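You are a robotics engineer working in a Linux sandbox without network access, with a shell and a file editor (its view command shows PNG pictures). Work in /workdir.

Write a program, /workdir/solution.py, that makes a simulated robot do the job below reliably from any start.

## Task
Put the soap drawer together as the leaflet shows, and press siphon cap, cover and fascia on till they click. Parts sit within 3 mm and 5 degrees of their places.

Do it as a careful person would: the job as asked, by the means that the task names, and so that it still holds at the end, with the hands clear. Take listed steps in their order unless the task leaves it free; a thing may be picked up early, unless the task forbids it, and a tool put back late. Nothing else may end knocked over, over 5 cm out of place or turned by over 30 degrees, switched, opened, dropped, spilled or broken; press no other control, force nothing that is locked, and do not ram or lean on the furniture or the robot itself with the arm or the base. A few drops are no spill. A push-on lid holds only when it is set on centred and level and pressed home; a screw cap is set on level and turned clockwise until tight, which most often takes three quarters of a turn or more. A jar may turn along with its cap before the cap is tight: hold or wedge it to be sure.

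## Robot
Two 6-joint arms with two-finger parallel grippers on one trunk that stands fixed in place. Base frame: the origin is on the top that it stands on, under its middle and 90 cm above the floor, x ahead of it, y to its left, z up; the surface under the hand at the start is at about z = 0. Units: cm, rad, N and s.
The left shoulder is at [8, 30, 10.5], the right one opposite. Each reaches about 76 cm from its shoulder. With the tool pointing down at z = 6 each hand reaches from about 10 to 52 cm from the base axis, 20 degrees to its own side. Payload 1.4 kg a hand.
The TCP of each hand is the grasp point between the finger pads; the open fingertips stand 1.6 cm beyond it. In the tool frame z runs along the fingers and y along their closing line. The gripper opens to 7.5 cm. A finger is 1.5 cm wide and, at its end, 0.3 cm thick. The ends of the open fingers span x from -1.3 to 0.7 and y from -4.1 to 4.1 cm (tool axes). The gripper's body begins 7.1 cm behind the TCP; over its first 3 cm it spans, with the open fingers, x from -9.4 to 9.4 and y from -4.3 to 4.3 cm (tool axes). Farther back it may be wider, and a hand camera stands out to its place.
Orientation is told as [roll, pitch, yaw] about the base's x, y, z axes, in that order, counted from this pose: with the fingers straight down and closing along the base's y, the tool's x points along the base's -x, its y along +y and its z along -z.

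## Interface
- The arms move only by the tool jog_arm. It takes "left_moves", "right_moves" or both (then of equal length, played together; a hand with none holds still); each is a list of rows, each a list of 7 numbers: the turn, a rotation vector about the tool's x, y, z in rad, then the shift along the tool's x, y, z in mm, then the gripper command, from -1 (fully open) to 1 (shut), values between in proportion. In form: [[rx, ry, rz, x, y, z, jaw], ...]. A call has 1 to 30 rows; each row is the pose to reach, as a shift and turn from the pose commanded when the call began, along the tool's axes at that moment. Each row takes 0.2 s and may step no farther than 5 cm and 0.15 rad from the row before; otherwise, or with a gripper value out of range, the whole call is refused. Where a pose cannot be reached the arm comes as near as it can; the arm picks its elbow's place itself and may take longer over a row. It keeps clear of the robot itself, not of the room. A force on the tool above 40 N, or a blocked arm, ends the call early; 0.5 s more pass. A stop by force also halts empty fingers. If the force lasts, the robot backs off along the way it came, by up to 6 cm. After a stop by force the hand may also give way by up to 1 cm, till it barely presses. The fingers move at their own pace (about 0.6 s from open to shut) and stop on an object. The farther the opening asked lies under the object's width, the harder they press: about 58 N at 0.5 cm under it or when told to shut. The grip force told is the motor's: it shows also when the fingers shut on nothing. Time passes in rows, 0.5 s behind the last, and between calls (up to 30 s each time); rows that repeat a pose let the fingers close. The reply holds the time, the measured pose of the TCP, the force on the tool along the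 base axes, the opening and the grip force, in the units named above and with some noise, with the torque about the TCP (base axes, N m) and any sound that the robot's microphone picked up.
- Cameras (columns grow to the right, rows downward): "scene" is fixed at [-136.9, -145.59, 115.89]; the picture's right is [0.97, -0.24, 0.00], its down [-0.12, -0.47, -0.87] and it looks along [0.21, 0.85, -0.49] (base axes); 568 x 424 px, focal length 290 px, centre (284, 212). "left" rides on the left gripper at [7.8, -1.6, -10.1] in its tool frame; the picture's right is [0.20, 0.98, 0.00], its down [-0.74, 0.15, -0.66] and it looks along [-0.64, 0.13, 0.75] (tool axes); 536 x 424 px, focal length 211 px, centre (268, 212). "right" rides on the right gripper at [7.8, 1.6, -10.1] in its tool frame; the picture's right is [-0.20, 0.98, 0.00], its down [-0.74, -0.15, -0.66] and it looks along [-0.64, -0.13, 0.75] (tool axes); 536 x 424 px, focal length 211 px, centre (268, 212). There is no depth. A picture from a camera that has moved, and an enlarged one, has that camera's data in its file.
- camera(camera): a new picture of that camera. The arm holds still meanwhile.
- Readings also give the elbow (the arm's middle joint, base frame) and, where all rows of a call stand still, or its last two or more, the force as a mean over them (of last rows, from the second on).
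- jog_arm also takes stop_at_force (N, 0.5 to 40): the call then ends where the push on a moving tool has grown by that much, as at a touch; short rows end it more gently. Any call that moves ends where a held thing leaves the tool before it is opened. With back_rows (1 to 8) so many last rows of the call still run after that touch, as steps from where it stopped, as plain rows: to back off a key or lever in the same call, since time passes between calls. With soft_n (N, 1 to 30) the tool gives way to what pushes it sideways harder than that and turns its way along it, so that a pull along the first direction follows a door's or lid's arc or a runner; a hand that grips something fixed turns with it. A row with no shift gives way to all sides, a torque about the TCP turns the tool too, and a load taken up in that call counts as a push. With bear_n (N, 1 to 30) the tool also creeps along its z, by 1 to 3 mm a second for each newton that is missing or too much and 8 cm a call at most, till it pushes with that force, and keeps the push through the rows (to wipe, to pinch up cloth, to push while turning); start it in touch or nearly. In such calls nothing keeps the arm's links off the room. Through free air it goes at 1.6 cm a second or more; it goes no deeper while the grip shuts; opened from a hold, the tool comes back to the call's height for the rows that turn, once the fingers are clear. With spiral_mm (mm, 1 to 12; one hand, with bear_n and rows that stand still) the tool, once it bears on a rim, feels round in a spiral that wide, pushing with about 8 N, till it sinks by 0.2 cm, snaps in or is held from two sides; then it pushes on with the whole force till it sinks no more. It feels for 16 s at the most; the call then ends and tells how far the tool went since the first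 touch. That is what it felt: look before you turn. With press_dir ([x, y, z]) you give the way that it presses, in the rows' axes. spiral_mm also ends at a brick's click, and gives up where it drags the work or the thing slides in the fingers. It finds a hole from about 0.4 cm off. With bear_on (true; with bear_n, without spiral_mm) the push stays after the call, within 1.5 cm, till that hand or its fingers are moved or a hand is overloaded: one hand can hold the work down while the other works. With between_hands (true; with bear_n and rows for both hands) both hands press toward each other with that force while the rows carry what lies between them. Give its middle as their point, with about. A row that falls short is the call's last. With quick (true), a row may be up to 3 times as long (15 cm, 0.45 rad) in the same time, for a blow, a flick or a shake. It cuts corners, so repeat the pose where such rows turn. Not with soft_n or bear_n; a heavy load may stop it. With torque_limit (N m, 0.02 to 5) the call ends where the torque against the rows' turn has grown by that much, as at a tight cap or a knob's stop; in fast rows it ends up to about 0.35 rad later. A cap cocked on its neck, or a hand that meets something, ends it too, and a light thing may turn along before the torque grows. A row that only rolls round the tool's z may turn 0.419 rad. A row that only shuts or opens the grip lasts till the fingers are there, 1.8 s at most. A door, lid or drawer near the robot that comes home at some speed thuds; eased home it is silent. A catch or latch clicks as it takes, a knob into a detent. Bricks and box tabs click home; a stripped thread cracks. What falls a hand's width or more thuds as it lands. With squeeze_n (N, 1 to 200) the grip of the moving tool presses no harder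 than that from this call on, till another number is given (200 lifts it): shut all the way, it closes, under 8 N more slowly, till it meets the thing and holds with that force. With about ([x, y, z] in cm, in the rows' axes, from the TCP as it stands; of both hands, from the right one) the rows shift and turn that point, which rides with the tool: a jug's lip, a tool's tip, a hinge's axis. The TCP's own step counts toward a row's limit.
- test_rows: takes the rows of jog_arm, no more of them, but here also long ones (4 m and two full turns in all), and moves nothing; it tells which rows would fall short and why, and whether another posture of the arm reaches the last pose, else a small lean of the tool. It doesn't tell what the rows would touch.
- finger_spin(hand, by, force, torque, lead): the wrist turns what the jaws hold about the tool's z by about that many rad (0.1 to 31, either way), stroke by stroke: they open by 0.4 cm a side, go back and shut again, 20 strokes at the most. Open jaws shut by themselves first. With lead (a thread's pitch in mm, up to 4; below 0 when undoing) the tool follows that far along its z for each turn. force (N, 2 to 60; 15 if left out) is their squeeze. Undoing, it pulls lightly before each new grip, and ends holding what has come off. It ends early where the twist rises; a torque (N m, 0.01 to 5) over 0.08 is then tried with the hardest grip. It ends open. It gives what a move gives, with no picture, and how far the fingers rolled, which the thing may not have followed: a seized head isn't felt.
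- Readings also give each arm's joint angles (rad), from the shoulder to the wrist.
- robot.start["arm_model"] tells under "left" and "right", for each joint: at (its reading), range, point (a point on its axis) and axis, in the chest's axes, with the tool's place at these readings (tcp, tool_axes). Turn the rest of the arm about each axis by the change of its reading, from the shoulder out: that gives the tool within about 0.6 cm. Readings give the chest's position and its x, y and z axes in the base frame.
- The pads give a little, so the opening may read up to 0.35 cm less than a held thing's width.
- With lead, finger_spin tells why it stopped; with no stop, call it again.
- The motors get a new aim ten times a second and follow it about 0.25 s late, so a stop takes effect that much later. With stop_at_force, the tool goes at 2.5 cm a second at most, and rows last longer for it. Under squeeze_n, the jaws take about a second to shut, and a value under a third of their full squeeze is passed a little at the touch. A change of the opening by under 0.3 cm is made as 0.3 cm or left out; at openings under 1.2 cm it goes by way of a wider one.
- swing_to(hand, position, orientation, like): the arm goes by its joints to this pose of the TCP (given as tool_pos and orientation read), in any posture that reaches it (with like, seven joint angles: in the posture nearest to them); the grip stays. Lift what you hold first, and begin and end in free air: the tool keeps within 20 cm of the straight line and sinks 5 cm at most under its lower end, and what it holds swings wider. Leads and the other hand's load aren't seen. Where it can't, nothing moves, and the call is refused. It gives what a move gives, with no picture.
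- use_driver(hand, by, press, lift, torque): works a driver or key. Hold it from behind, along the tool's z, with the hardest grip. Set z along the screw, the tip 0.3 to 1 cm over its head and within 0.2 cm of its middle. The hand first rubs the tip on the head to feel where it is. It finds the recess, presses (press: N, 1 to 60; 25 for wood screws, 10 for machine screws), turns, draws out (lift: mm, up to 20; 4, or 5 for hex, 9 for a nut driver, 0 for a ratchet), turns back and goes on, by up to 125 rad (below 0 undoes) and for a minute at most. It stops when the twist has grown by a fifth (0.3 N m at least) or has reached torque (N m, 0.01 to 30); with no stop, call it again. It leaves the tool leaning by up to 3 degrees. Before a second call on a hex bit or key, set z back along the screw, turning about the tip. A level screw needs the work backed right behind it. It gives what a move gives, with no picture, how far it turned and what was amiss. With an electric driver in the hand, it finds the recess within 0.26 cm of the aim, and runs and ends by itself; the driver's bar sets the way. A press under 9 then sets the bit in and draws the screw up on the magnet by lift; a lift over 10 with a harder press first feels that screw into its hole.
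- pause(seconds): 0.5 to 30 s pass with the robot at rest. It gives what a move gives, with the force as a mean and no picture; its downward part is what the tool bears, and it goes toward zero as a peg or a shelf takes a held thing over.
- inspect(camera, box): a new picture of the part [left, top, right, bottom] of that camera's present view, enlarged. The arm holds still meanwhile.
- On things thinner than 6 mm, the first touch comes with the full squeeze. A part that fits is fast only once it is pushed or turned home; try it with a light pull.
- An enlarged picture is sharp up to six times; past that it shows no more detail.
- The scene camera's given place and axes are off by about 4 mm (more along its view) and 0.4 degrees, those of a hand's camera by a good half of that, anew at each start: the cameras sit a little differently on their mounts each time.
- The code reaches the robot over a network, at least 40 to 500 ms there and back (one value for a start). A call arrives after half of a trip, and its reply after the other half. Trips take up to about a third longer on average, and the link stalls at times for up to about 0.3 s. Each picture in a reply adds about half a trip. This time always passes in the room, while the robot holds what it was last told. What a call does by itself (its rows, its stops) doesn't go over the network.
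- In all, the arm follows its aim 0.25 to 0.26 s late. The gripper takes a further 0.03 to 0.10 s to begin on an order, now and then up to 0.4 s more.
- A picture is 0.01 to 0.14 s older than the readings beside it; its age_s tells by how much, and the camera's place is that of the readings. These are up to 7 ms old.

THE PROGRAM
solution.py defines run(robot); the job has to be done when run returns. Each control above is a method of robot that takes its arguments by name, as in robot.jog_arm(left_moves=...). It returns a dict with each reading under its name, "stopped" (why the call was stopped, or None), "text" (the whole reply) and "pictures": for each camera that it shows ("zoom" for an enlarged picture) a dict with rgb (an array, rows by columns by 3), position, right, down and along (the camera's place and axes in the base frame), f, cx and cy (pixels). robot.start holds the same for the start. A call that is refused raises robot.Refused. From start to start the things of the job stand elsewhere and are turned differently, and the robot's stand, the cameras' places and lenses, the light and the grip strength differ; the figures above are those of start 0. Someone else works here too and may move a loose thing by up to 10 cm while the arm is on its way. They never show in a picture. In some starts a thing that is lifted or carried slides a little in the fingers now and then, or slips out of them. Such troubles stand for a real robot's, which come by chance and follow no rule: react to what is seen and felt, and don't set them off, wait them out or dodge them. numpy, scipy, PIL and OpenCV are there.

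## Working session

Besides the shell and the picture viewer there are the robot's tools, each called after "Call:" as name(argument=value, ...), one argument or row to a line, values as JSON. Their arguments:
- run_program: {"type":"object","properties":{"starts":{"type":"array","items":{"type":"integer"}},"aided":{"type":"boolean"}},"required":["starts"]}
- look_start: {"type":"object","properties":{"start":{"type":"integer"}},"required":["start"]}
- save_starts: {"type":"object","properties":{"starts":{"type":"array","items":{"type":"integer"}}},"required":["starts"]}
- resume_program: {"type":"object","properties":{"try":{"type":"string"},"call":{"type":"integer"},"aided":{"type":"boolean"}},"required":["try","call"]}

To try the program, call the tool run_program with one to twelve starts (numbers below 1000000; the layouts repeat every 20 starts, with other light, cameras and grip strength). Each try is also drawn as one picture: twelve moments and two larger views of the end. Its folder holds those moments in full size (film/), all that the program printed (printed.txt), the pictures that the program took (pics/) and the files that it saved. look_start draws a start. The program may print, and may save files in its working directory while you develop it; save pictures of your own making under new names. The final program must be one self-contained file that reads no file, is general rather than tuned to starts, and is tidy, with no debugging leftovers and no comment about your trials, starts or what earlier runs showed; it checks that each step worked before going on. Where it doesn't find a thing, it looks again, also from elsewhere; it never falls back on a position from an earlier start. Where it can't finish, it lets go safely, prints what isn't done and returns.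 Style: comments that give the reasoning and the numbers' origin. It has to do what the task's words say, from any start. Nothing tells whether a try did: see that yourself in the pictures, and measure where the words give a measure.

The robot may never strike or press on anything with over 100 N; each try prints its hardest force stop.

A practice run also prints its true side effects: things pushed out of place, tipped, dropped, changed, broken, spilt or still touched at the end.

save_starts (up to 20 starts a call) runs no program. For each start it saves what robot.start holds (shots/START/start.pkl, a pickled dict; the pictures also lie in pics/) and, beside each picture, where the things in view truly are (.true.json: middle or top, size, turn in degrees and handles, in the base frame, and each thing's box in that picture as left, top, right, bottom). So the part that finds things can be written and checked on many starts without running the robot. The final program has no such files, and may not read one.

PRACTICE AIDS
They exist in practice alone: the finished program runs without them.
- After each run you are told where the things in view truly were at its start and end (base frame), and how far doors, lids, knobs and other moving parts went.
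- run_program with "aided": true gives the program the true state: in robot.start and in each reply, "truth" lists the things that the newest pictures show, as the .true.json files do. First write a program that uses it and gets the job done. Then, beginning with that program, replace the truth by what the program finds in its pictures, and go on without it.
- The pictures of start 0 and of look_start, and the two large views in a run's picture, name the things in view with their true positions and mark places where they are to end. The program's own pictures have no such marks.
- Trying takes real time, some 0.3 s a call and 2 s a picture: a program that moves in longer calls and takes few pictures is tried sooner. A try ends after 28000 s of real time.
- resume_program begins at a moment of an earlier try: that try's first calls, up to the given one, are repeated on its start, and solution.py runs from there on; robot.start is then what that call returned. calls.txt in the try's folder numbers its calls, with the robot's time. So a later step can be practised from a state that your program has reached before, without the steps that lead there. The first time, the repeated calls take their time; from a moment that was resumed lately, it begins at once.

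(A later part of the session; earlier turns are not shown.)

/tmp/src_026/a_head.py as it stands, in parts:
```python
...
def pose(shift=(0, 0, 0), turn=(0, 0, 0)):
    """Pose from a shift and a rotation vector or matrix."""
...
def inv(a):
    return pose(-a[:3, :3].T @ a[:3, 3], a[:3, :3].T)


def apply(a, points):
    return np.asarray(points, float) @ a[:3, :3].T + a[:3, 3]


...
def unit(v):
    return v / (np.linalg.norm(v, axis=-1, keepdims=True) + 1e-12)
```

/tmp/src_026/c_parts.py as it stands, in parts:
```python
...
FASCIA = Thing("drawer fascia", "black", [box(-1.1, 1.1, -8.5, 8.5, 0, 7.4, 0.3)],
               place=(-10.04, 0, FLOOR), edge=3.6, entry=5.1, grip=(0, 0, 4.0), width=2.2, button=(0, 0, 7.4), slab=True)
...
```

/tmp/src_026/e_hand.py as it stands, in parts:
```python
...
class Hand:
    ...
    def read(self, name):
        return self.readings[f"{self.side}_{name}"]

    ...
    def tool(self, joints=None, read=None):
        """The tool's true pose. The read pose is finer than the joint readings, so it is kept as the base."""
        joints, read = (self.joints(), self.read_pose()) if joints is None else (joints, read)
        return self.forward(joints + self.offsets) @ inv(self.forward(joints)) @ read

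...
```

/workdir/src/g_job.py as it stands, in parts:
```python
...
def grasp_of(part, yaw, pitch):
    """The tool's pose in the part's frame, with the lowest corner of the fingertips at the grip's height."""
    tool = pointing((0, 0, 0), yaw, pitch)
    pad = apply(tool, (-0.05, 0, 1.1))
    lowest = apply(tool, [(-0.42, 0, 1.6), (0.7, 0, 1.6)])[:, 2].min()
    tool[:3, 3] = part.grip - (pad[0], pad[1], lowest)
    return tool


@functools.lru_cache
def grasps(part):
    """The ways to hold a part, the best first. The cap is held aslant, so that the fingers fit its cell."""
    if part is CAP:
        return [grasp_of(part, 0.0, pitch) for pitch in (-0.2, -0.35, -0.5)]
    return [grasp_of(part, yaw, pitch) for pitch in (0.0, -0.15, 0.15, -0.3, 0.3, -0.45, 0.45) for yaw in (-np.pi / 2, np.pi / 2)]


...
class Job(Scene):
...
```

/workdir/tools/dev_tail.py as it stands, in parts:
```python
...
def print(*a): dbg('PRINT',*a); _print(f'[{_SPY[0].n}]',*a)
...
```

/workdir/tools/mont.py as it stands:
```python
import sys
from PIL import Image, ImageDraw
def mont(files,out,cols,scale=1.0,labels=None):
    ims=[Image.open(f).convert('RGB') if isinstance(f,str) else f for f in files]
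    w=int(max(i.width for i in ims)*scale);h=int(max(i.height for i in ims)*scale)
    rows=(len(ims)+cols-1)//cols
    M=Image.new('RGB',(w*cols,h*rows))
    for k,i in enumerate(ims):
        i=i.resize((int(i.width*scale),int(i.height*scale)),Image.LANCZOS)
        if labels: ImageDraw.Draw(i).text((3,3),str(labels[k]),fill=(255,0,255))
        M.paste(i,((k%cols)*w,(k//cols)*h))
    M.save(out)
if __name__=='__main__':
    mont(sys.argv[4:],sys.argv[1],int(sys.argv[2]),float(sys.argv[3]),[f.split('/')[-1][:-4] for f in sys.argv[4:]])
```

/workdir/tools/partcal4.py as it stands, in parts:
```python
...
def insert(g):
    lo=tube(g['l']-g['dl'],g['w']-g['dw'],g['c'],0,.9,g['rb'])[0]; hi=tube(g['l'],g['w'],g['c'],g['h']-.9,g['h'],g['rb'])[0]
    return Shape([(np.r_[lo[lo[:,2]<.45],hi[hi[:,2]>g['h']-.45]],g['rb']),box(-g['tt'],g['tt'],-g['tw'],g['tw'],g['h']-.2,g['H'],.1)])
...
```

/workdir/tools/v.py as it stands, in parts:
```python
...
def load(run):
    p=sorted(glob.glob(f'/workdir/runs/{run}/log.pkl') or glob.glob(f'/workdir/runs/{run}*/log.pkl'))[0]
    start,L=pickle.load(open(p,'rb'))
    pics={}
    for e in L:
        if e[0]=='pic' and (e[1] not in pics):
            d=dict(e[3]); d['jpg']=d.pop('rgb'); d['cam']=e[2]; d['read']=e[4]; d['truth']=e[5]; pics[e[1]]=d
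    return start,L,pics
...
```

```bash
cd /workdir && awk -F'[][]' '$2>=290 && $2<=436' runs/036_start83/dbg.txt | grep -v "    fit" | cut -c1-230
```

```text
[298] GRIP drawer fascia 2.16 held vs plan [ 0.15  1.27  0.08  0.01 -0.02  0.  ] [30.4, 48.3, 6.5] y0 t0
[302] OFF drawer fascia mm [ 2.28 -4.44 87.19] deg [-5.38 -4.36 -0.64] F [0.2, -0.2, -0.8] true [18.3, 15.6, 15.1] y0 t7 [28.4, 17.0, 4.1] y0 t0
[304] SLID drawer fascia [ 0.    0.9   0.16  0.    0.   -0.  ] true [18.2, 15.4, 12.7] y0 t1 est [17.11 17.95 12.62]
[305] OFF drawer fascia mm [-1.84  5.94 65.29] deg [-0.65 -0.49 -0.08] F [-0.7, 0.2, -2.1] true [18.2, 15.4, 12.7] y0 t1 [28.4, 17.0, 4.1] y0 t0
[308] OFF drawer fascia mm [-3.06  2.8  59.33] deg [0.39 0.73 0.26] F [-0.4, -0.3, -1.7] true [18.2, 15.0, 12.0] y1 t2 [28.4, 17.0, 4.1] y0 t0
[311] OFF drawer fascia mm [-2.8  -0.42 46.  ] deg [0.44 0.14 0.38] F [0.5, 0.9, -1.0] true [18.2, 14.7, 10.7] y1 t2 [28.4, 17.0, 4.1] y0 t0
[314] OFF drawer fascia mm [-2.73 -1.09 40.3 ] deg [0.26 0.72 0.15] F [0.8, -1.0, -0.5] true [18.2, 14.7, 10.1] y1 t2 [28.4, 17.0, 4.1] y0 t0
[317] OFF drawer fascia mm [ 0.53 -0.83 39.63] deg [ 0.15  0.15 -0.01] F [-0.8, -0.4, -0.4] true [18.4, 14.7, 10.1] y1 t1 [28.4, 17.0, 4.1] y0 t0
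[320] OFF drawer fascia mm [ 0.49 -0.79 39.5 ] deg [ 0.14  0.12 -0.02] F [-0.9, -0.3, 0.4] true [18.4, 14.7, 10.1] y1 t1 [28.4, 17.0, 4.1] y0 t0
[323] OFF drawer fascia mm [ 0.5  -0.14 39.18] deg [0.19 0.23 0.  ] F [0.1, -0.6, -0.1] true [18.4, 14.8, 10.0] y1 t1 [28.4, 17.0, 4.1] y0 t0
[328] OFF drawer fascia mm [ 0.29  0.58 34.78] deg [0.11 0.28 0.08] F [0.3, -0.9, 4.3] true [18.4, 14.8, 9.5] y1 t1 [28.4, 17.0, 4.1] y0 t0
[329]   ! jog_arm {'stop_at_force': 8} stopped in row 3 (left hand): the force on the tool changed by as much as was asked; the commanded pose now lies on the row's line, as far along as the tool got
[331] OFF drawer fascia mm [ 0.07  1.   34.87] deg [0.24 0.36 0.12] F [0.2, -0.1, 1.0] true [18.4, 14.9, 9.6] y1 t1 [28.4, 17.0, 4.1] y0 t0
[334] OFF drawer fascia mm [ 0.13  0.85 34.77] deg [0.16 0.32 0.2 ] F [1.3, 2.4, 5.5] true [18.4, 14.9, 9.5] y1 t1 [28.4, 17.0, 4.1] y0 t0
[334] LOWERED drawer fascia 3.48
[337] OFF drawer fascia mm [ 0.25 -0.5  46.55] deg [0.18 0.27 0.21] F [-0.1, -0.3, -2.0] true [18.4, 14.7, 10.8] y1 t1 [28.4, 17.0, 4.1] y0 t0
[341] OFF drawer fascia mm [-1.39 -3.55 85.92] deg [-4.37 -3.37 -0.36] F [-0.4, -0.8, 0.2] true [18.1, 14.7, 14.5] y0 t4 [28.4, 17.0, 4.1] y0 t0
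[344] OFF drawer fascia mm [-3.06  0.41 65.55] deg [0.52 0.59 0.09] F [-1.0, -0.3, -0.5] true [18.2, 14.8, 12.3] y1 t2 [28.4, 17.0, 4.1] y0 t0
[347] OFF drawer fascia mm [-2.87  0.55 59.41] deg [0.18 0.08 0.24] F [0.7, -1.5, 0.7] true [18.2, 14.9, 11.7] y1 t1 [28.4, 17.0, 4.1] y0 t0
[350] OFF drawer fascia mm [-2.64  0.32 46.18] deg [ 0.04 -0.12  0.15] F [1.4, 0.2, -0.7] true [18.2, 14.8, 10.3] y1 t1 [28.4, 17.0, 4.1] y0 t0
[353] OFF drawer fascia mm [-1.39 -1.09 40.78] deg [-0.29 -0.34  0.05] F [-0.2, 1.1, -0.1] true [18.3, 14.7, 9.8] y0 t1 [28.4, 17.0, 4.1] y0 t0
[356] OFF drawer fascia mm [ 0.18 -0.28 38.93] deg [-0.24 -0.19 -0.05] F [0.2, 0.0, -0.2] true [18.4, 14.8, 9.6] y0 t1 [28.4, 17.0, 4.1] y0 t0
[361] OFF drawer fascia mm [ 0.39 -0.56 37.5 ] deg [-1.01 -0.58  0.05] F [0.3, -1.1, 7.6] true [18.4, 14.8, 9.5] y0 t0 [28.4, 17.0, 4.1] y0 t0
[362]   ! jog_arm {'stop_at_force': 8} stopped in row 4 (left hand): the force on the tool changed by as much as was asked; the commanded pose now lies on the row's line, as far along as the tool got
[364] OFF drawer fascia mm [-0.33  1.39 37.76] deg [-0.71 -0.39  0.04] F [-1.9, -0.3, 1.8] true [18.4, 15.0, 9.5] y0 t0 [28.4, 17.0, 4.1] y0 t0
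[367] OFF drawer fascia mm [-0.28  1.17 37.72] deg [-0.8  -0.4   0.07] F [0.9, -0.3, 7.0] true [18.4, 15.0, 9.5] y1 t0 [28.4, 17.0, 4.1] y0 t0
[367] LOWERED drawer fascia 3.77
[370] OFF drawer fascia mm [ 0.37 -0.35 49.29] deg [-0.27 -0.3   0.09] F [-0.7, 4.0, -2.5] true [18.5, 14.8, 10.7] y1 t1 [28.4, 17.0, 4.1] y0 t0
[374] OFF drawer fascia mm [ 0.69 -4.11 86.12] deg [-4.21 -3.41 -0.32] F [-0.4, -0.5, 0.0] true [18.3, 14.7, 14.5] y0 t4 [28.4, 17.0, 4.1] y0 t0
[377] OFF drawer fascia mm [-3.9   1.46 65.41] deg [0.68 0.26 0.23] F [0.7, -2.2, 0.2] true [18.1, 14.9, 12.3] y1 t2 [28.4, 17.0, 4.1] y0 t0
[380] OFF drawer fascia mm [-4.24  1.27 60.17] deg [0.34 0.09 0.22] F [0.0, -1.5, 0.2] true [18.0, 14.9, 11.8] y1 t1 [28.4, 17.0, 4.1] y0 t0
[383] OFF drawer fascia mm [-4.68  0.17 45.8 ] deg [0.18 0.   0.18] F [0.3, -0.4, -0.5] true [18.0, 14.8, 10.3] y1 t1 [28.4, 17.0, 4.1] y0 t0
[386] OFF drawer fascia mm [-3.78 -1.07 40.59] deg [-0.15 -0.04  0.09] F [0.6, -0.1, 0.2] true [18.1, 14.7, 9.8] y0 t1 [28.4, 17.0, 4.1] y0 t0
[389] OFF drawer fascia mm [-1.09 -0.9  39.55] deg [-0.27 -0.06  0.12] F [0.7, -1.8, -0.7] true [18.3, 14.7, 9.7] y0 t1 [28.4, 17.0, 4.1] y0 t0
[392] OFF drawer fascia mm [-1.27 -0.12 39.06] deg [-0.07 -0.11  0.08] F [0.4, -0.7, -0.2] true [18.3, 14.8, 9.6] y0 t1 [28.4, 17.0, 4.1] y0 t0
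[397] OFF drawer fascia mm [-0.93 -0.06 37.28] deg [-1.16 -0.55  0.07] F [-0.4, -2.0, 8.4] true [18.3, 14.9, 9.4] y0 t0 [28.4, 17.0, 4.0] y0 t0
[398]   ! jog_arm {'stop_at_force': 8} stopped in row 4 (left hand): the force on the tool changed by as much as was asked; the commanded pose now lies on the row's line, as far along as the tool got
[400] OFF drawer fascia mm [-1.57  1.67 38.03] deg [-1.08 -0.69  0.07] F [0.2, 1.0, -0.5] true [18.2, 15.1, 9.5] y0 t0 [28.4, 17.1, 4.1] y0 t0
[403] OFF drawer fascia mm [-0.95  0.55 37.32] deg [-1.12 -0.67  0.03] F [1.0, -0.3, 5.5] true [18.3, 14.9, 9.5] y0 t0 [28.4, 17.1, 4.1] y0 t0
[403] LOWERED drawer fascia 3.73
[406] OFF drawer fascia mm [ 0.54 -2.98 49.33] deg [-1.26 -0.81  0.01] F [-0.4, 1.0, -1.6] true [18.4, 14.6, 10.7] y0 t1 [28.4, 17.1, 4.1] y0 t0
[407] PRINT Mishap: the drawer fascia does not go in.
[411]   ! jog_arm {'stop_at_force': 5} stopped in row 3 (left hand): the force on the tool changed by as much as was asked; the commanded pose now lies on the row's line, as far along as the tool got
[414] PLAN drawer fascia left [-0.    0.05  5.6   2.22  2.22  0.  ] None from [21.93 -4.12  0.9   0.    0.   -0.8 ]
[418] PRINT Mishap: the drawer fascia is not where it was.
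[421] PLAN drawer fascia left [-0.    0.05  5.6   2.22  2.22  0.  ] None from [19.73 -5.31  0.9   0.    0.   -0.79]
[433] GRIP drawer fascia 2.16 held vs plan [-0.12  0.07  0.11  0.01  0.04  0.  ] [21.6, -5.9, 6.6] y-46 t2
[434]   ! jog_arm {} stopped in row 9 (left hand): the held thing left the tool; the commanded pose is now the measured one
[434] PRINT Mishap: the drawer fascia slipped out of the left hand.
```

```bash
cd /workdir && awk -F'[][]' '$2>=270 && $2<=305' runs/036_start83/dbg.txt | grep -v "fit tub" | cut -c1-190 | awk '{k=$1; c[k]++; if (c[k]<=3 || $2!="fit") print}'; sed -n 30,60p tools/v.py | cut -c1-220
```

```text
[270] OFF bleach insert mm [ 0.8  -0.61 29.78] deg [-0.02  0.22 -0.05] F [-0.1, -0.4, 0.8] true [23.6, 11.8, 8.5] y0 t0 [28.4, 17.0, 4.1] y0 t0
[272]     fit bleach insert [272] f=644 slack 0.3 share 0.92 n 101 moved mm [-0.68  0.53  1.38] deg [ 0.16 -0.34  0.32]
[273] OFF bleach insert mm [-0.42  2.08 12.46] deg [ 0.65 -0.04  0.31] F [0.3, 0.1, 0.0] true [23.6, 12.0, 6.6] y0 t0 [28.4, 17.0, 4.1] y0 t0
[275]     fit bleach insert [275] f=644 slack 0.3 share 0.88 n 90 moved mm [ 0.03 -0.71  0.03] deg [-0.47 -0.23  0.08]
[276] OFF bleach insert mm [ 0.33 -0.03  0.13] deg [-0.01  0.16  0.14] F [0.0, -1.0, 5.6] true [23.6, 11.9, 5.5] y0 t0 [28.4, 17.0, 4.1] y0 t0
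[277]   ! jog_arm {'stop_at_force': 8} stopped in row 4 (left hand): the force on the tool changed by as much as was asked; the commanded pose now lies on the row's line, as far along as the
[278]     fit bleach insert [278] f=644 slack 0.3 share 0.92 n 64 moved mm [-0.08 -0.55  0.22] deg [-0.47 -0.16  0.02]
[279] OFF bleach insert mm [-0.39  0.72  0.44] deg [0.02 0.23 0.03] F [-2.8, 3.9, -2.0] true [23.5, 12.0, 5.5] y0 t0 [28.4, 17.0, 4.1] y0 t0
[279] LOWERED bleach insert 0.04
[284]     fit bleach insert [284] f=770 slack 0.6 share 0.88 n 114 moved mm [ 0.8  -0.67 -2.28] deg [ 0.11 -0.29  0.05]
[284]     fit bleach insert [284] f=770 slack 0.6 share 0.84 n 85 moved mm [-0.63  1.92 -4.67] deg [ 0.3  -0.55  0.18]
[284]     fit bleach insert [284] f=770 slack 0.6 share 0.20 n 49 moved mm [-1.62  2.   -8.41] deg [0.17 0.49 0.13]
[284] SEAT bleach insert True [ 0.1  -0.06  0.    0.    0.    0.  ] [23.5, 12.0, 5.5] y0 t0 [28.4, 17.0, 4.1] y0 t0
[284] PLAN drawer fascia left [ 0.   -0.11  5.64 -2.14 -2.14 -0.16] None from [29.17 48.31  0.9   0.    0.   -0.  ]
[287]     fit drawer fascia [287] f=322 slack 0.7 share 0.89 n 205 moved mm [ 3.94  2.07 -0.35] deg [ 0.18  0.45 -0.41]
[289]     fit drawer fascia [289] f=302 slack 0.7 share 0.90 n 199 moved mm [ 0.09 -0.78 -0.56] deg [ 0.3   0.61 -0.09]
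[291]     fit drawer fascia [291] f=280 slack 0.7 share 0.85 n 177 moved mm [-0.03 -0.49 -0.83] deg [0.4  0.64 0.08]
[293]     fit drawer fascia [293] f=270 slack 0.7 share 0.07 n 144 moved mm [ 0.97 -3.94 -0.53] deg [ 0.54  0.53 -0.14]
[293]     fit drawer fascia [293] f=270 slack 2.0 share 0.07 n 139 moved mm [ 0.95 -5.66 -0.45] deg [ 0.49  0.51 -0.17]
[294]     fit drawer fascia [294] f=211 slack 1.0 share 0.04 n 101 moved mm [-1.49 14.37 -1.1 ] deg [ 0.18 -0.85 -0.65]
[294]     fit drawer fascia [294] f=211 slack 1.0 share 0.05 n 101 moved mm [-2.07 22.52 -1.03] deg [ 0.23 -0.79  8.38]
[294]     fit drawer fascia [294] f=211 slack 1.0 share 0.04 n 104 moved mm [-3.11 12.8  -1.26] deg [ 0.12 -0.89 -9.69]
[295]     fit drawer fascia [295] f=278 slack 0.5 share 0.32 n 177 moved mm [ 2.03  7.18 -1.5 ] deg [ 0.87 -2.71  0.37]
[298]     fit drawer fascia [298] f=283 slack 0.3 share 0.19 n 97 moved mm [0.82 0.06 0.42] deg [ 0.61 -1.    0.15]
[298]     fit drawer fascia [298] f=283 slack 0.6 share 0.20 n 95 moved mm [ 0.75 -3.98  0.97] deg [ 0.34 -1.06  0.09]
[298]     fit drawer fascia [298] f=283 slack 0.6 share 0.19 n 96 moved mm [0.8  0.1  8.08] deg [ 0.86 -1.01  0.21]
[298] GRIP drawer fascia 2.16 held vs plan [ 0.15  1.27  0.08  0.01 -0.02  0.  ] [30.4, 48.3, 6.5] y0 t0
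[301]     fit drawer fascia [301] f=283 slack 0.3 share 0.20 n 104 moved mm [0.29 0.03 0.29] deg [ 0.26 -0.12 -0.01]
[301]     fit drawer fascia [301] f=283 slack 0.6 share 0.15 n 89 moved mm [ 0.23 -0.07  0.73] deg [ 0.14 -0.17 -0.03]
[301]     fit drawer fascia [301] f=283 slack 0.6 share 0.15 n 90 moved mm [0.29 0.43 7.89] deg [ 0.37 -0.15  0.03]
[302] OFF drawer fascia mm [ 2.28 -4.44 87.19] deg [-5.38 -4.36 -0.64] F [0.2, -0.2, -0.8] true [18.3, 15.6, 15.1] y0 t7 [28.4, 17.0, 4.1] y0 t0
[304]     fit drawer fascia [304] f=283 slack 0.3 share 0.19 n 101 moved mm [0.28 0.04 0.34] deg [ 0.36 -0.12  0.01]
[304]     fit drawer fascia [304] f=283 slack 0.6 share 0.17 n 95 moved mm [ 0.19 -0.09  1.85] deg [-0.28 -0.2   0.02]
[304]     fit drawer fascia [304] f=283 slack 0.6 share 0.18 n 95 moved mm [0.26 0.44 8.05] deg [ 0.5  -0.16  0.05]
[304] SLID drawer fascia [ 0.    0.9   0.16  0.    0.   -0.  ] true [18.2, 15.4, 12.7] y0 t1 est [17.11 17.95 12.62]
[305] OFF drawer fascia mm [-1.84  5.94 65.29] deg [-0.65 -0.49 -0.08] F [-0.7, 0.2, -2.1] true [18.2, 15.4, 12.7] y0 t1 [28.4, 17.0, 4.1] y0 t0
            for u in (pic.project(pts)+.5)*sc-.5:
                x,y=int(round(u[0])),int(round(u[1])); im[y:y+1+(sc>1.2),x:x+1+(sc>1.2)]=col
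    return Image.fromarray(im[::-1,::-1].copy())
def fits(L,name=None,ids=None): return [e for e in L if e[0]=='fit' and (name is None or name in e[2]) and (ids is None or e[1][-1] in ids)]
def pic(L,pics,i):
    g=[e[2] for e in L if e[0]=='gain' and e[1]==i]; return Picture(rgb(pics[i]),g[0] if g else None)
def eyeof(L,i): return [e for e in L if e[0]=='eye' and e[1]==i][0][2]
def truth(pics,i,name):
    for t in pics[i]['truth'] or ():
        if name in t['name']: return t['centre'],(t['yaw']+270)%360-180,t['tilt']
if __name__=='__main__':
    import os
    if os.path.exists('/workdir/view/a.png'): os.remove('/workdir/view/a.png')
    start,L,pics=load(sys.argv[1]); cols=int(sys.argv[2]); sc=float(sys.argv[3]); ids=[]; raw='raw' in sys.argv; g='guess' in sys.argv
    for a in sys.argv[4:]:
        if a in('raw','guess'): continue
        if '-' in a: lo,hi=map(int,a.split('-')); ids+=[i for i in pics if lo<=i<=hi]
        elif int(a) in pics: ids.append(int(a))
    ims=[]
    for i in ids:
        last={}
        for e in L:
            if e[0]=='fit' and i in e[1] and not raw: last[e[2]]=e
        ims.append(draw(pics[i],sum((items(e,e[9][0]) for e in last.values()),[]),sc,sum((items(e,e[4]) for e in last.values()),[]) if g else ()))
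    mont(ims,'/workdir/view/a.png',cols,1.0,ids); print(ids)
```

```bash
cd /workdir && python3 tools/v.py 036_start83 3 1.0 289 291 293 294 295 298 && sed -n 70,199p src/d_vision.py
```

```text
[289, 291, 293, 294, 295, 298]
            clear = likely * ramp(sharp, 1.5, 8)
            if not strict:  # a face loses its colour in deep shade or where it mirrors other things
                clear = np.maximum(clear, 0.45 * ramp(sharp, 5, 20))
        before, here, after = sharp[:, :-2], sharp[:, 1:-1], sharp[:, 2:]
        clear = clear[:, 1:-1] * ((here > before) & (here >= after))
        peak = steps[5:-5] + np.clip((before - after) / (4 * np.minimum(before - 2 * here + after, -1e-6)), -0.3, 0.3)
        best = np.argsort(-clear * np.abs(here) ** 0.3, axis=1)[:, :3]
        return np.take_along_axis(peak, best, 1), np.take_along_axis(clear, best, 1)


def fit(pictures, members, seen, spread, slack, others=(), about=None, strict=False):
    """Fit the edges of a rigid group, [(thing, its pose in the group)], to pictures from one camera pose.

    seen: first guess of the group's pose in the camera, good to about slack cm. It is believed within
    spread, six deviations along and about the group's axes, at about or at its middle. strict: edges of
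    another colour don't count at all, as needed where several guesses compete close beside the tub's rims.
    Returns the pose, the share of the edges that are met in the picture, and the number of such points.
    """
    shape = members[0][0].shape
    middle = pose(shape.middle if about is None else about)
    prior = now = seen @ middle
    belief = 1 / np.square(spread)
    scatter = np.minimum(spread, slack / 2 / np.repeat([1, np.linalg.norm(shape.high - shape.middle)], 3))
    dice = np.random.default_rng(0)
    for level, tries in ((1.0, 60), (0.4, 30), (0.15, 8), (0.0, 1), (0.0, 1)):
        found = []
        placed = {thing: now @ inv(middle) @ at for thing, at in members}
        for picture, thing in itertools.product(pictures, placed):
            hiding = [*others, *((other.shape, at) for other, at in placed.items() if other is not thing)]
            points, normals, crease = thing.shape.outline(placed[thing], picture, hiding, thing is TUB, thing.slab)
            if len(points):
                reach = np.ceil(np.clip(level * slack * picture.f / np.median(points[:, 2]), 2.5, 50))
                slope = picture.f * np.c_[normals, -(points[:, :2] * normals).sum(1) / points[:, 2]] / points[:, 2:] @ now[:3, :3]
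                found.append(np.c_[slope, np.cross(apply(inv(now), points), slope), np.full(len(points), reach),
                                   np.hstack(picture.edges(picture.project(points), normals, crease, reach, thing.colour, strict))])
        if not found:
            return seen, 0.0, 0
        slope, reach, offsets, clear = np.split(np.concatenate(found), [6, 7, 10], axis=1)
        pull = twist(inv(now) @ prior)
        # Edges run close beside each other, so several starts settle side by side and the best is kept.
        steps = level * scatter * dice.normal(size=(tries, 6)) * (np.arange(tries) > 1)[:, None]
        tolerance = np.where(np.arange(tries) % 10, 0.1, 0.3)[:, None, None] * reach
        for narrow in (1, 1, 0.8, 0.6, 0.45, 0.3, 0.2):
            miss = offsets - (steps @ slope.T)[..., None]
            like = clear / (1 + (miss / np.maximum(narrow * tolerance, 0.7)) ** 2)
            # Neighbouring points err alike, so each counts as good to only 1.5 pixels.
            weight, aim = like.max(2) / 1.5 ** 2, offsets[np.arange(len(slope)), like.argmax(2)]
            steps = np.linalg.solve(weight[:, None] * slope.T @ slope + np.diag(belief),
                                    (weight * aim @ slope + belief * pull)[..., None])[..., 0]
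        miss = offsets - (steps @ slope.T)[..., None]
        best = np.argmax((clear / (1 + (miss / 1.5) ** 2)).max(2).sum(1) - (belief * (steps - pull) ** 2).sum(1))
        now = now @ pose(steps[best, :3], steps[best, 3:])
    # A shape that has slid along its long edges still lies on most of them, so the share is taken for
    # the direction in the picture that is held worst.
    near = np.maximum(1.2, 0.035 * np.linalg.norm(slope[:, :3], axis=1, keepdims=True))  # the shapes are good to 0.35 mm
    hit = ((np.abs(miss[best]) < near) & (clear > 0.2)).any(1)
    hold = unit((slope[:, :3] @ now[:3, :3].T)[:, :2])
    share = np.linalg.eigvals(np.linalg.solve(hold.T @ hold + np.eye(2), hold[hit].T @ hold[hit])).real.min()
    return now @ inv(middle), share, int(hit.sum())


def merit(found):
    """Of a fit's result: the more, the better."""
    return found[1] * found[2]


def upright(at):
    return pose((at[0, 3], at[1, 3], BOARD), (0, 0, yaw_of(at)))


def tub_guesses(picture, eye, tilts):
    """Likely poses of the tub in the camera: the pattern of its rims, matched in the rims' plane."""
    cell, cells, inner = 0.3, 200, 88
    pattern = np.zeros((4, inner, inner), np.float32)  # brightness falls toward +y, -y, +x, -x

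    def index(value):
        return int(round(value / cell + inner / 2))

    for k, y in ((0, 7.5), (0, 1.6), (0, -2.7), (0, -7.2), (1, 7.2), (1, 1.3), (1, -3.0), (1, -7.5)):
        pattern[k, index(-8.8):index(11.1), index(y)] = 1
    for k, x, y0, y1 in ((2, 11.1, -7.5, 7.5), (2, -8.5, -7.5, 7.5), (2, 3.2, -2.7, 1.3), (3, 10.8, -7.5, 7.5), (3, 2.9, -2.7, 1.3)):
        pattern[k, index(x), index(y0):index(y1)] = 1
    grey = np.log(picture.rgb.min(2) + 20)
    lens = np.array([[picture.f, 0, picture.centre[0]], [0, picture.f, picture.centre[1]], [0, 0, 1]])
    grid = np.array([[cell, 0, -cells * cell / 2], [0, cell, -cells * cell / 2], [0, 0, 1]])
    ahead = eye[:2, 3] + 16 * unit(eye[:2, 2])  # the middle of what the camera sees of the board
    guesses = []
    for a, b, yaw in itertools.product(tilts, tilts, np.radians(np.arange(-51, 52, 3))):
        plane = inv(pose(eye[:3, 3], pose(turn=(a, b, 0))[:3, :3] @ eye[:3, :3])) @ pose((*ahead, BOARD + RIM), (0, 0, yaw))
        flat = cv2.warpPerspective(grey, lens @ plane[:3, [1, 0, 3]] @ grid, (cells, cells),
                                   flags=cv2.INTER_LINEAR | cv2.WARP_INVERSE_MAP, borderMode=cv2.BORDER_REPLICATE)
        dx, dy = np.gradient(flat)
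        match = sum(cv2.matchTemplate(cv2.dilate(np.clip(slope, 0, 0.12), np.ones((1, 3) if k < 2 else (3, 1))),
                                      pattern[k], cv2.TM_CCORR) for k, slope in enumerate((-dy, dy, -dx, dx)))
        best = np.array(np.unravel_index(match.argmax(), match.shape))
        guesses.append((match.max(), plane @ pose((*((best + (inner - cells) / 2) * cell), -RIM))))
    return [seen for _, seen in sorted(guesses, key=lambda g: -g[0])[:4]]


def part_guesses(picture, eye, part, others):
    """Likely poses of a part in the camera: its silhouette, laid over each patch of its colour."""
    shape = part.shape
    free = ~cv2.dilate(np.uint8(np.any([s.mask(at, picture) for s, at in others], axis=0)), np.ones((5, 5))).astype(bool)
    patches = cv2.morphologyEx(np.uint8((picture.cue(part.colour) > 0.7) & free), cv2.MORPH_OPEN, np.ones((2, 2)))
    count, labels, stats, centres = cv2.connectedComponentsWithStats(cv2.dilate(patches, np.ones((3, 3))))

    def on_board(pixel):
        ray = eye[:3, :3] @ picture.ray(pixel)
        return eye[:2, 3] + ray[:2] * (BOARD + shape.middle[2] - eye[2, 3]) / min(ray[2], -0.05)

    guesses = []
    for k in range(1, count):
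        aim = on_board(centres[k])
        if stats[k, 4] < 60 or not 12 < aim[0] < 52 or np.linalg.norm(aim - eye[:2, 3]) > 36:
            continue
        patch = (labels == k) & (patches > 0)
        for yaw in [0] if part is CAP else np.radians(np.arange(-81, 91, 9)):
            at = pose((*aim, BOARD), (0, 0, yaw))
            for _ in range(4):
                seen = inv(eye) @ at
                mask = shape.mask(seen, picture) & free
                moments = cv2.moments(np.uint8(mask), True)
                if not 0.3 < moments["m00"] / stats[k, 4] < 5:
                    break
                at[:2, 3] += aim - on_board(np.array([moments["m10"], moments["m01"]]) / moments["m00"])
            else:
                guesses.append(((mask & patch).sum() / (mask | patch).sum(), seen))
    return [seen for overlap, seen in sorted(guesses, key=lambda g: -g[0])[:4] if overlap > 0.35]
```

View /workdir/view/a.png

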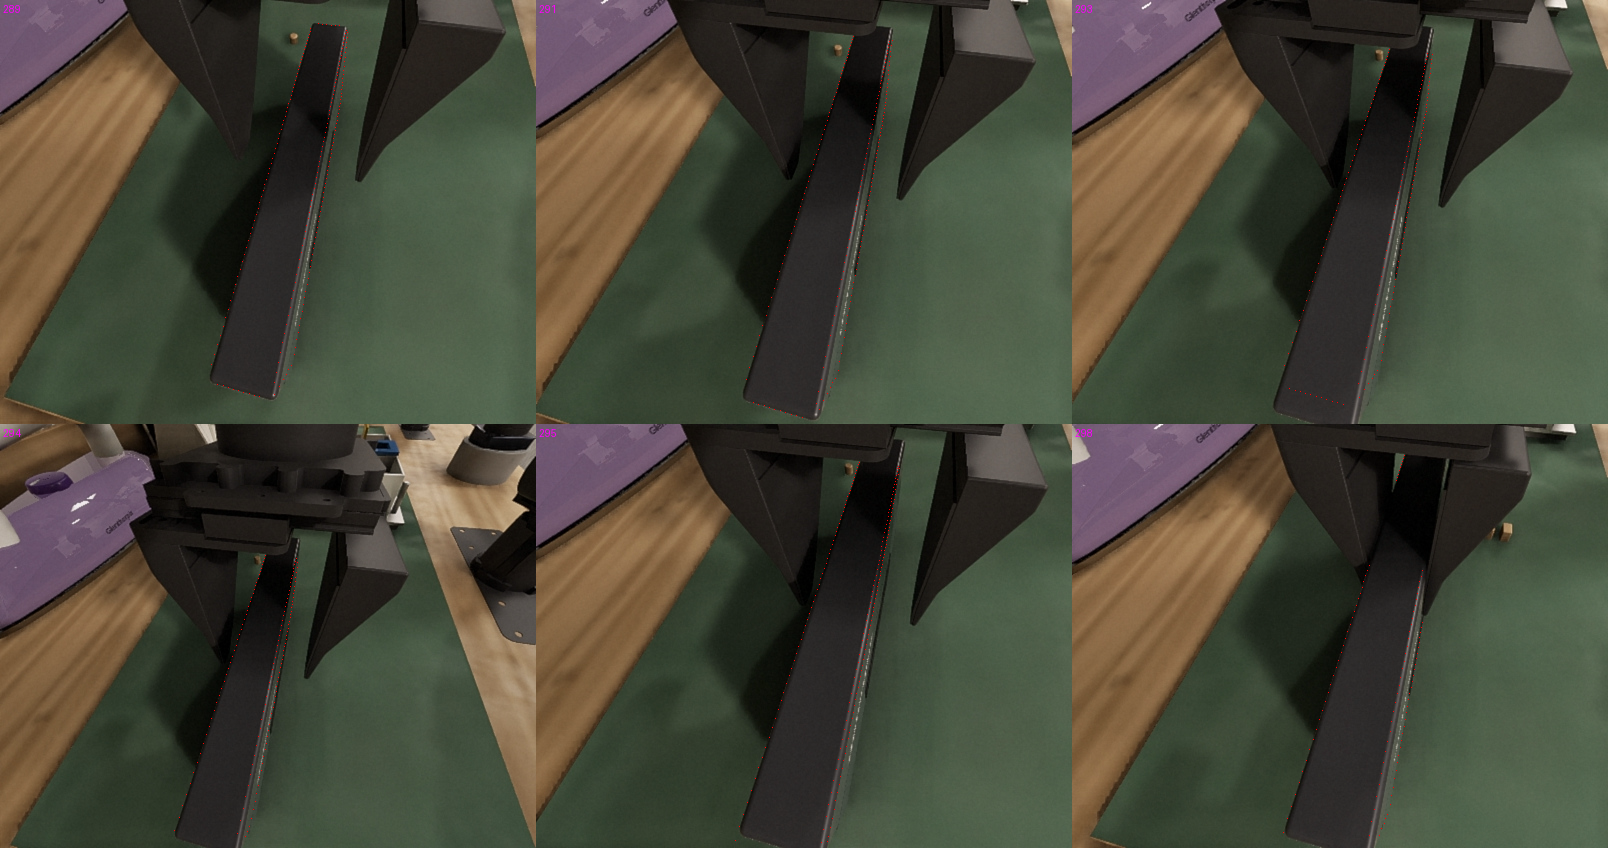

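```bash
cd /workdir && cat > /tmp/m.py <<'EOF'
import sys,pickle,glob; sys.path.insert(0,'/workdir/tools')
from v import *
res={}
fs=[]
for s in list(range(20))+[87]:
    st=pickle.load(open(f'/workdir/shots/{s}/start.pkl','rb'))
    class R:
        start=st
        class Refused(Exception): pass
    job=Job(R)
    for h in job.hands:
        c=st['pictures'][h.side]; fs.append((round(c['f']),c['rgb'].shape,round(c['cy'])))
        for k,g in enumerate(grasps(FASCIA)):
            if k%2: continue
            for sh in (0,1,1.5,2,2.5,3):
                gg=pose(sh*unit(g[:3,0]*(1,1,0)))@g
                sgn=np.sign(g[1,0])
                p=apply(inv(gg@h.mount),[(x,sgn*8.5,7.4) for x in(-1.1,1.1)])
                v=c['cy']+c['f']*p[:,1]/p[:,2]
                res.setdefault((k,sh),[]).append(v.min())
print(sorted(set(fs)))
for k,p in zip(range(0,14,2),(0.0, -0.15, 0.15, -0.3, 0.3, -0.45, 0.45)):
    print(p,[ (sh,int(min(res[k,sh])),int(max(res[k,sh]))) for sh in (0,1,1.5,2,2.5,3)])
EOF
python3 /tmp/m.py; grep -h "PLAN drawer" runs/02[0-5]*/dbg.txt | awk '{print $5,$6,$7,$8,$9,$10,$11,$12}' | sed 's/\[ /[/' | cut -d']' -f1 | sort | uniq -c | sort -rn | head
```

```text
[(211, (424, 536, 3), 212)]
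0.0 [(0, -1, 8), (1, 43, 51), (1.5, 63, 70), (2, 80, 87), (2.5, 96, 103), (3, 111, 117)]
-0.15 [(0, 22, 32), (1, 67, 75), (1.5, 86, 93), (2, 102, 110), (2.5, 117, 124), (3, 130, 137)]
0.15 [(0, -11, -2), (1, 29, 36), (1.5, 47, 54), (2, 64, 71), (2.5, 80, 86), (3, 95, 101)]
-0.3 [(0, 58, 68), (1, 99, 107), (1.5, 115, 123), (2, 129, 136), (2.5, 141, 148), (3, 152, 159)]
0.3 [(0, -11, -3), (1, 23, 30), (1.5, 39, 46), (2, 55, 61), (2.5, 69, 75), (3, 83, 89)]
-0.45 [(0, 106, 116), (1, 136, 145), (1.5, 148, 157), (2, 159, 166), (2.5, 167, 175), (3, 175, 183)]
0.45 [(0, -3, 3), (1, 25, 31), (1.5, 38, 44), (2, 52, 57), (2.5, 65, 70), (3, 77, 83)]
     17 left [-0. 0.05 5.6 2.22 2.22 0. 
     16 left [0. -0.11 5.64 -2.14 -2.14 -0.16
      3 left [-0. -0.05 5.6 2.22 -2.22 -0. 
```

```bash
cd /workdir && grep -l "slipped" runs/*/printed.txt | tr '\n' ' '; echo; grep -H "slipped" runs/*/printed.txt | cut -c1-120; echo; ls runs | cut -d_ -f1 | uniq -c | tr '\n' ' '; echo; grep -c . /dev/null; grep -l "SLID" runs/*/dbg.txt | wc -l;  ls runs/*/dbg.txt | wc -l; awk -F'[][]' '$2>=407 && $2<=434' runs/036_start83/dbg.txt | grep -v "fit tub" | cut -c1-190 | awk '{k=$1; c[k]++; if (c[k]<=2 || $2!="fit") print}'
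```

```text
runs/017_start26/printed.txt runs/017_start3/printed.txt runs/017_start7/printed.txt runs/017_start9/printed.txt runs/023_start26/printed.txt runs/023_start3/printed.txt runs/023_start7/printed.txt runs/023_start9/printed.txt runs/024_start26/printed.txt runs/024_start3/printed.txt runs/024_start9/printed.txt runs/036_start83/printed.txt 
runs/017_start26/printed.txt:[121] Mishap: the softener cover slipped out of the right hand.
runs/017_start3/printed.txt:[109] Mishap: the softener cover slipped out of the right hand.
runs/017_start7/printed.txt:[289] Mishap: the drawer fascia slipped out of the left hand.
runs/017_start9/printed.txt:[111] Mishap: the softener cover slipped out of the right hand.
runs/023_start26/printed.txt:[259] Mishap: the bleach insert slipped out of the right hand.
runs/023_start26/printed.txt:[334] Mishap: the drawer fascia slipped out of the left hand.
runs/023_start3/printed.txt:[240] Mishap: the bleach insert slipped out of the right hand.
runs/023_start3/printed.txt:[334] Mishap: the drawer fascia slipped out of the left hand.
runs/023_start7/printed.txt:[134] Mishap: the softener cover slipped out of the right hand.
runs/023_start7/printed.txt:[333] Mishap: the drawer fascia slipped out of the left hand.
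runs/023_start9/printed.txt:[120] Mishap: the softener cover slipped out of the right hand.
runs/023_start9/printed.txt:[242] Mishap: the bleach insert slipped out of the right hand.
runs/023_start9/printed.txt:[311] Mishap: the drawer fascia slipped out of the left hand.
runs/024_start26/printed.txt:[58] Mishap: the siphon cap slipped out of the left hand.
runs/024_start26/printed.txt:[211] Mishap: the liquid gate slipped out of the left hand.
runs/024_start3/printed.txt:[183] Mishap: the liquid gate slipped out of the left hand.
runs/024_start9/printed.txt:[174] Mishap: the liquid gate slipped out of the left hand.
runs/036_start83/printed.txt:[434] Mishap: the drawer fascia slipped out of the left hand.

      1 002       1 003       1 004       2 005       1 006       1 007       1 008       1 009       1 010       1 011       3 012       4 013       3 014       8 015      12 016      10 017      10 018      12 019      12 020      10 021       2 022       4 023       3 024      10 025      10 026       1 027       1 028       1 029       1 031       1 032       1 033       1 034       1 035       3 036 
0
50
103
[407] PRINT Mishap: the drawer fascia does not go in.
[409]     fit drawer fascia [409] f=288 slack 0.3 share 0.11 n 106 moved mm [0.15 0.02 0.21] deg [ 0.04 -2.22 -0.17]
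[409]     fit drawer fascia [409] f=288 slack 0.6 share 0.09 n 93 moved mm [ 0.44 -0.69 -1.73] deg [-0.73 -1.69 -0.42]
[411]   ! jog_arm {'stop_at_force': 5} stopped in row 3 (left hand): the force on the tool changed by as much as was asked; the commanded pose now lies on the row's line, as far along as the
[414] PLAN drawer fascia left [-0.    0.05  5.6   2.22  2.22  0.  ] None from [21.93 -4.12  0.9   0.    0.   -0.8 ]
[417]     fit drawer fascia [417] f=334 slack 0.7 share 0.02 n 180 moved mm [ 0.66 -3.69 -0.27] deg [-0.14 -0.3   0.55]
[417]     fit drawer fascia [417] f=334 slack 2.0 share 0.02 n 180 moved mm [ 0.66 -3.72 -0.28] deg [-0.15 -0.29  0.55]
[418]     fit drawer fascia [418] f=211 slack 1.0 share 0.03 n 109 moved mm [-3.37  2.14 -0.11] deg [-0.2  -0.12 -0.5 ]
[418]     fit drawer fascia [418] f=211 slack 1.0 share 0.42 n 120 moved mm [-1.31 11.09 -0.21] deg [-0.2  -0.14  8.5 ]
[418] PRINT Mishap: the drawer fascia is not where it was.
[420]     fit drawer fascia [420] f=211 slack 1.0 share 0.95 n 66 moved mm [-1.19 -6.41  0.9 ] deg [ 0.31  1.1  -0.56]
[420]     fit drawer fascia [420] f=211 slack 1.0 share 0.28 n 54 moved mm [ 0.69 -8.69  0.91] deg [0.07 1.17 8.39]
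[421]     fit drawer fascia [421] f=459 slack 0.5 share 0.77 n 138 moved mm [-0.86  0.27  0.89] deg [-0.16  0.27  0.21]
[421] PLAN drawer fascia left [-0.    0.05  5.6   2.22  2.22  0.  ] None from [19.73 -5.31  0.9   0.    0.   -0.79]
[424]     fit drawer fascia [424] f=335 slack 0.7 share 0.62 n 194 moved mm [6.68 1.88 0.98] deg [ 0.26  0.38 -0.35]
[424]     fit drawer fascia [424] f=335 slack 2.0 share 0.62 n 195 moved mm [6.68 1.88 0.98] deg [ 0.25  0.39 -0.36]
[426]     fit drawer fascia [426] f=318 slack 0.7 share 0.35 n 189 moved mm [0.72 1.   0.74] deg [ 0.43 -0.42  0.13]
[426]     fit drawer fascia [426] f=318 slack 2.0 share 0.35 n 190 moved mm [0.7  1.02 0.74] deg [ 0.45 -0.39  0.13]
[428]     fit drawer fascia [428] f=294 slack 0.7 share 0.54 n 185 moved mm [ 1.33 -0.72  1.13] deg [-0.51 -3.21 -0.11]
[428]     fit drawer fascia [428] f=294 slack 2.0 share 0.53 n 187 moved mm [ 1.34 -0.37  1.1 ] deg [-0.45 -3.21 -0.1 ]
[430]     fit drawer fascia [430] f=286 slack 0.7 share 0.81 n 177 moved mm [-4.36  0.69  2.08] deg [-0.18 -0.31 -0.03]
[433]     fit drawer fascia [433] f=286 slack 0.3 share 0.84 n 109 moved mm [0.4  0.23 0.61] deg [0.81 2.54 0.02]
[433] GRIP drawer fascia 2.16 held vs plan [-0.12  0.07  0.11  0.01  0.04  0.  ] [21.6, -5.9, 6.6] y-46 t2
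[434]   ! jog_arm {} stopped in row 9 (left hand): the held thing left the tool; the commanded pose is now the measured one
[434] PRINT Mishap: the drawer fascia slipped out of the left hand.
```

```bash
cd /workdir && python3 - <<'EOF'
def sub(f,a,b):
    s=open(f).read(); assert s.count(a)==1,(f,a,s.count(a)); open(f,'w').write(s.replace(a,b))
f='src/g_job.py'
sub(f,'''    tool[:3, 3] = part.grip - (pad[0], pad[1], lowest)
    return tool
''','''    tool[:3, 3] = part.grip - (pad[0], pad[1], lowest)
    if part is FASCIA:  # held at its middle, its far end is behind the gripper and its near end at the picture's border
        tool[:2, 3] += 1.5 * unit(tool[:2, 0])
    return tool
''')
EOF
./build.sh && python3 /tmp/plan87.py 2>&1 | cut -d'|' -f5,6
```

```text
 l cam+1 lean-0.00 oh0.2 - 0s | l cam+1 lean-0.00 oh3.2 - 0s
 l cam-1 lean+0.15 oh-1.8 - 0s | l cam-1 lean-0.00 oh-0.4 S 1s
 l cam+1 lean-0.15 oh-1.2 - 0s | l cam+1 lean-0.15 oh1.8 - 0s
 l cam-1 lean-0.00 oh-2.9 S 1s | l cam-1 lean-0.00 oh0.1 S 1s
 l cam+1 lean-0.15 oh-1.2 - 0s | l cam+1 lean-0.15 oh1.8 - 0s
 l cam+1 lean-0.15 oh-1.1 - 0s | l cam-1 lean-0.00 oh0.2 S 1s
 l cam-1 lean+0.15 oh-1.4 - 0s | l cam-1 lean-0.00 oh0.0 S 1s
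 l cam+1 lean-0.15 oh-1.2 - 0s | l cam+1 lean-0.15 oh1.8 - 0s
 l cam+1 lean-0.15 oh-1.3 - 0s | l cam-1 lean-0.00 oh-0.0 S 1s
 l cam-1 lean-0.00 oh-2.8 S 1s | l cam-1 lean-0.00 oh0.2 S 1s
 l cam+1 lean-0.15 oh-1.2 - 0s | l cam+1 lean-0.15 oh1.8 - 0s
 l cam+1 lean-0.15 oh-1.2 - 0s | l cam+1 lean-0.15 oh1.8 - 0s
 l cam+1 lean-0.15 oh-1.2 - 0s | l cam+1 lean-0.15 oh1.8 - 0s
 l cam+1 lean-0.00 oh0.1 - 0s | l cam+1 lean-0.15 oh1.8 - 0s
 l cam-1 lean-0.00 oh-2.9 S 1s | l cam-1 lean-0.00 oh0.1 S 1s
 l cam+1 lean-0.15 oh-1.2 - 0s | l cam+1 lean-0.15 oh1.8 - 0s
 l cam+1 lean-0.00 oh-0.2 - 0s | l cam+1 lean-0.00 oh2.8 - 0s
 l cam+1 lean-0.15 oh-1.3 - 0s | l cam-1 lean-0.00 oh-0.0 S 1s
 l cam+1 lean-0.15 oh-1.2 - 0s | l cam+1 lean-0.15 oh1.8 - 0s
 l cam+1 lean-0.15 oh-1.0 - 0s | l cam-1 lean-0.00 oh0.3 S 1s
```

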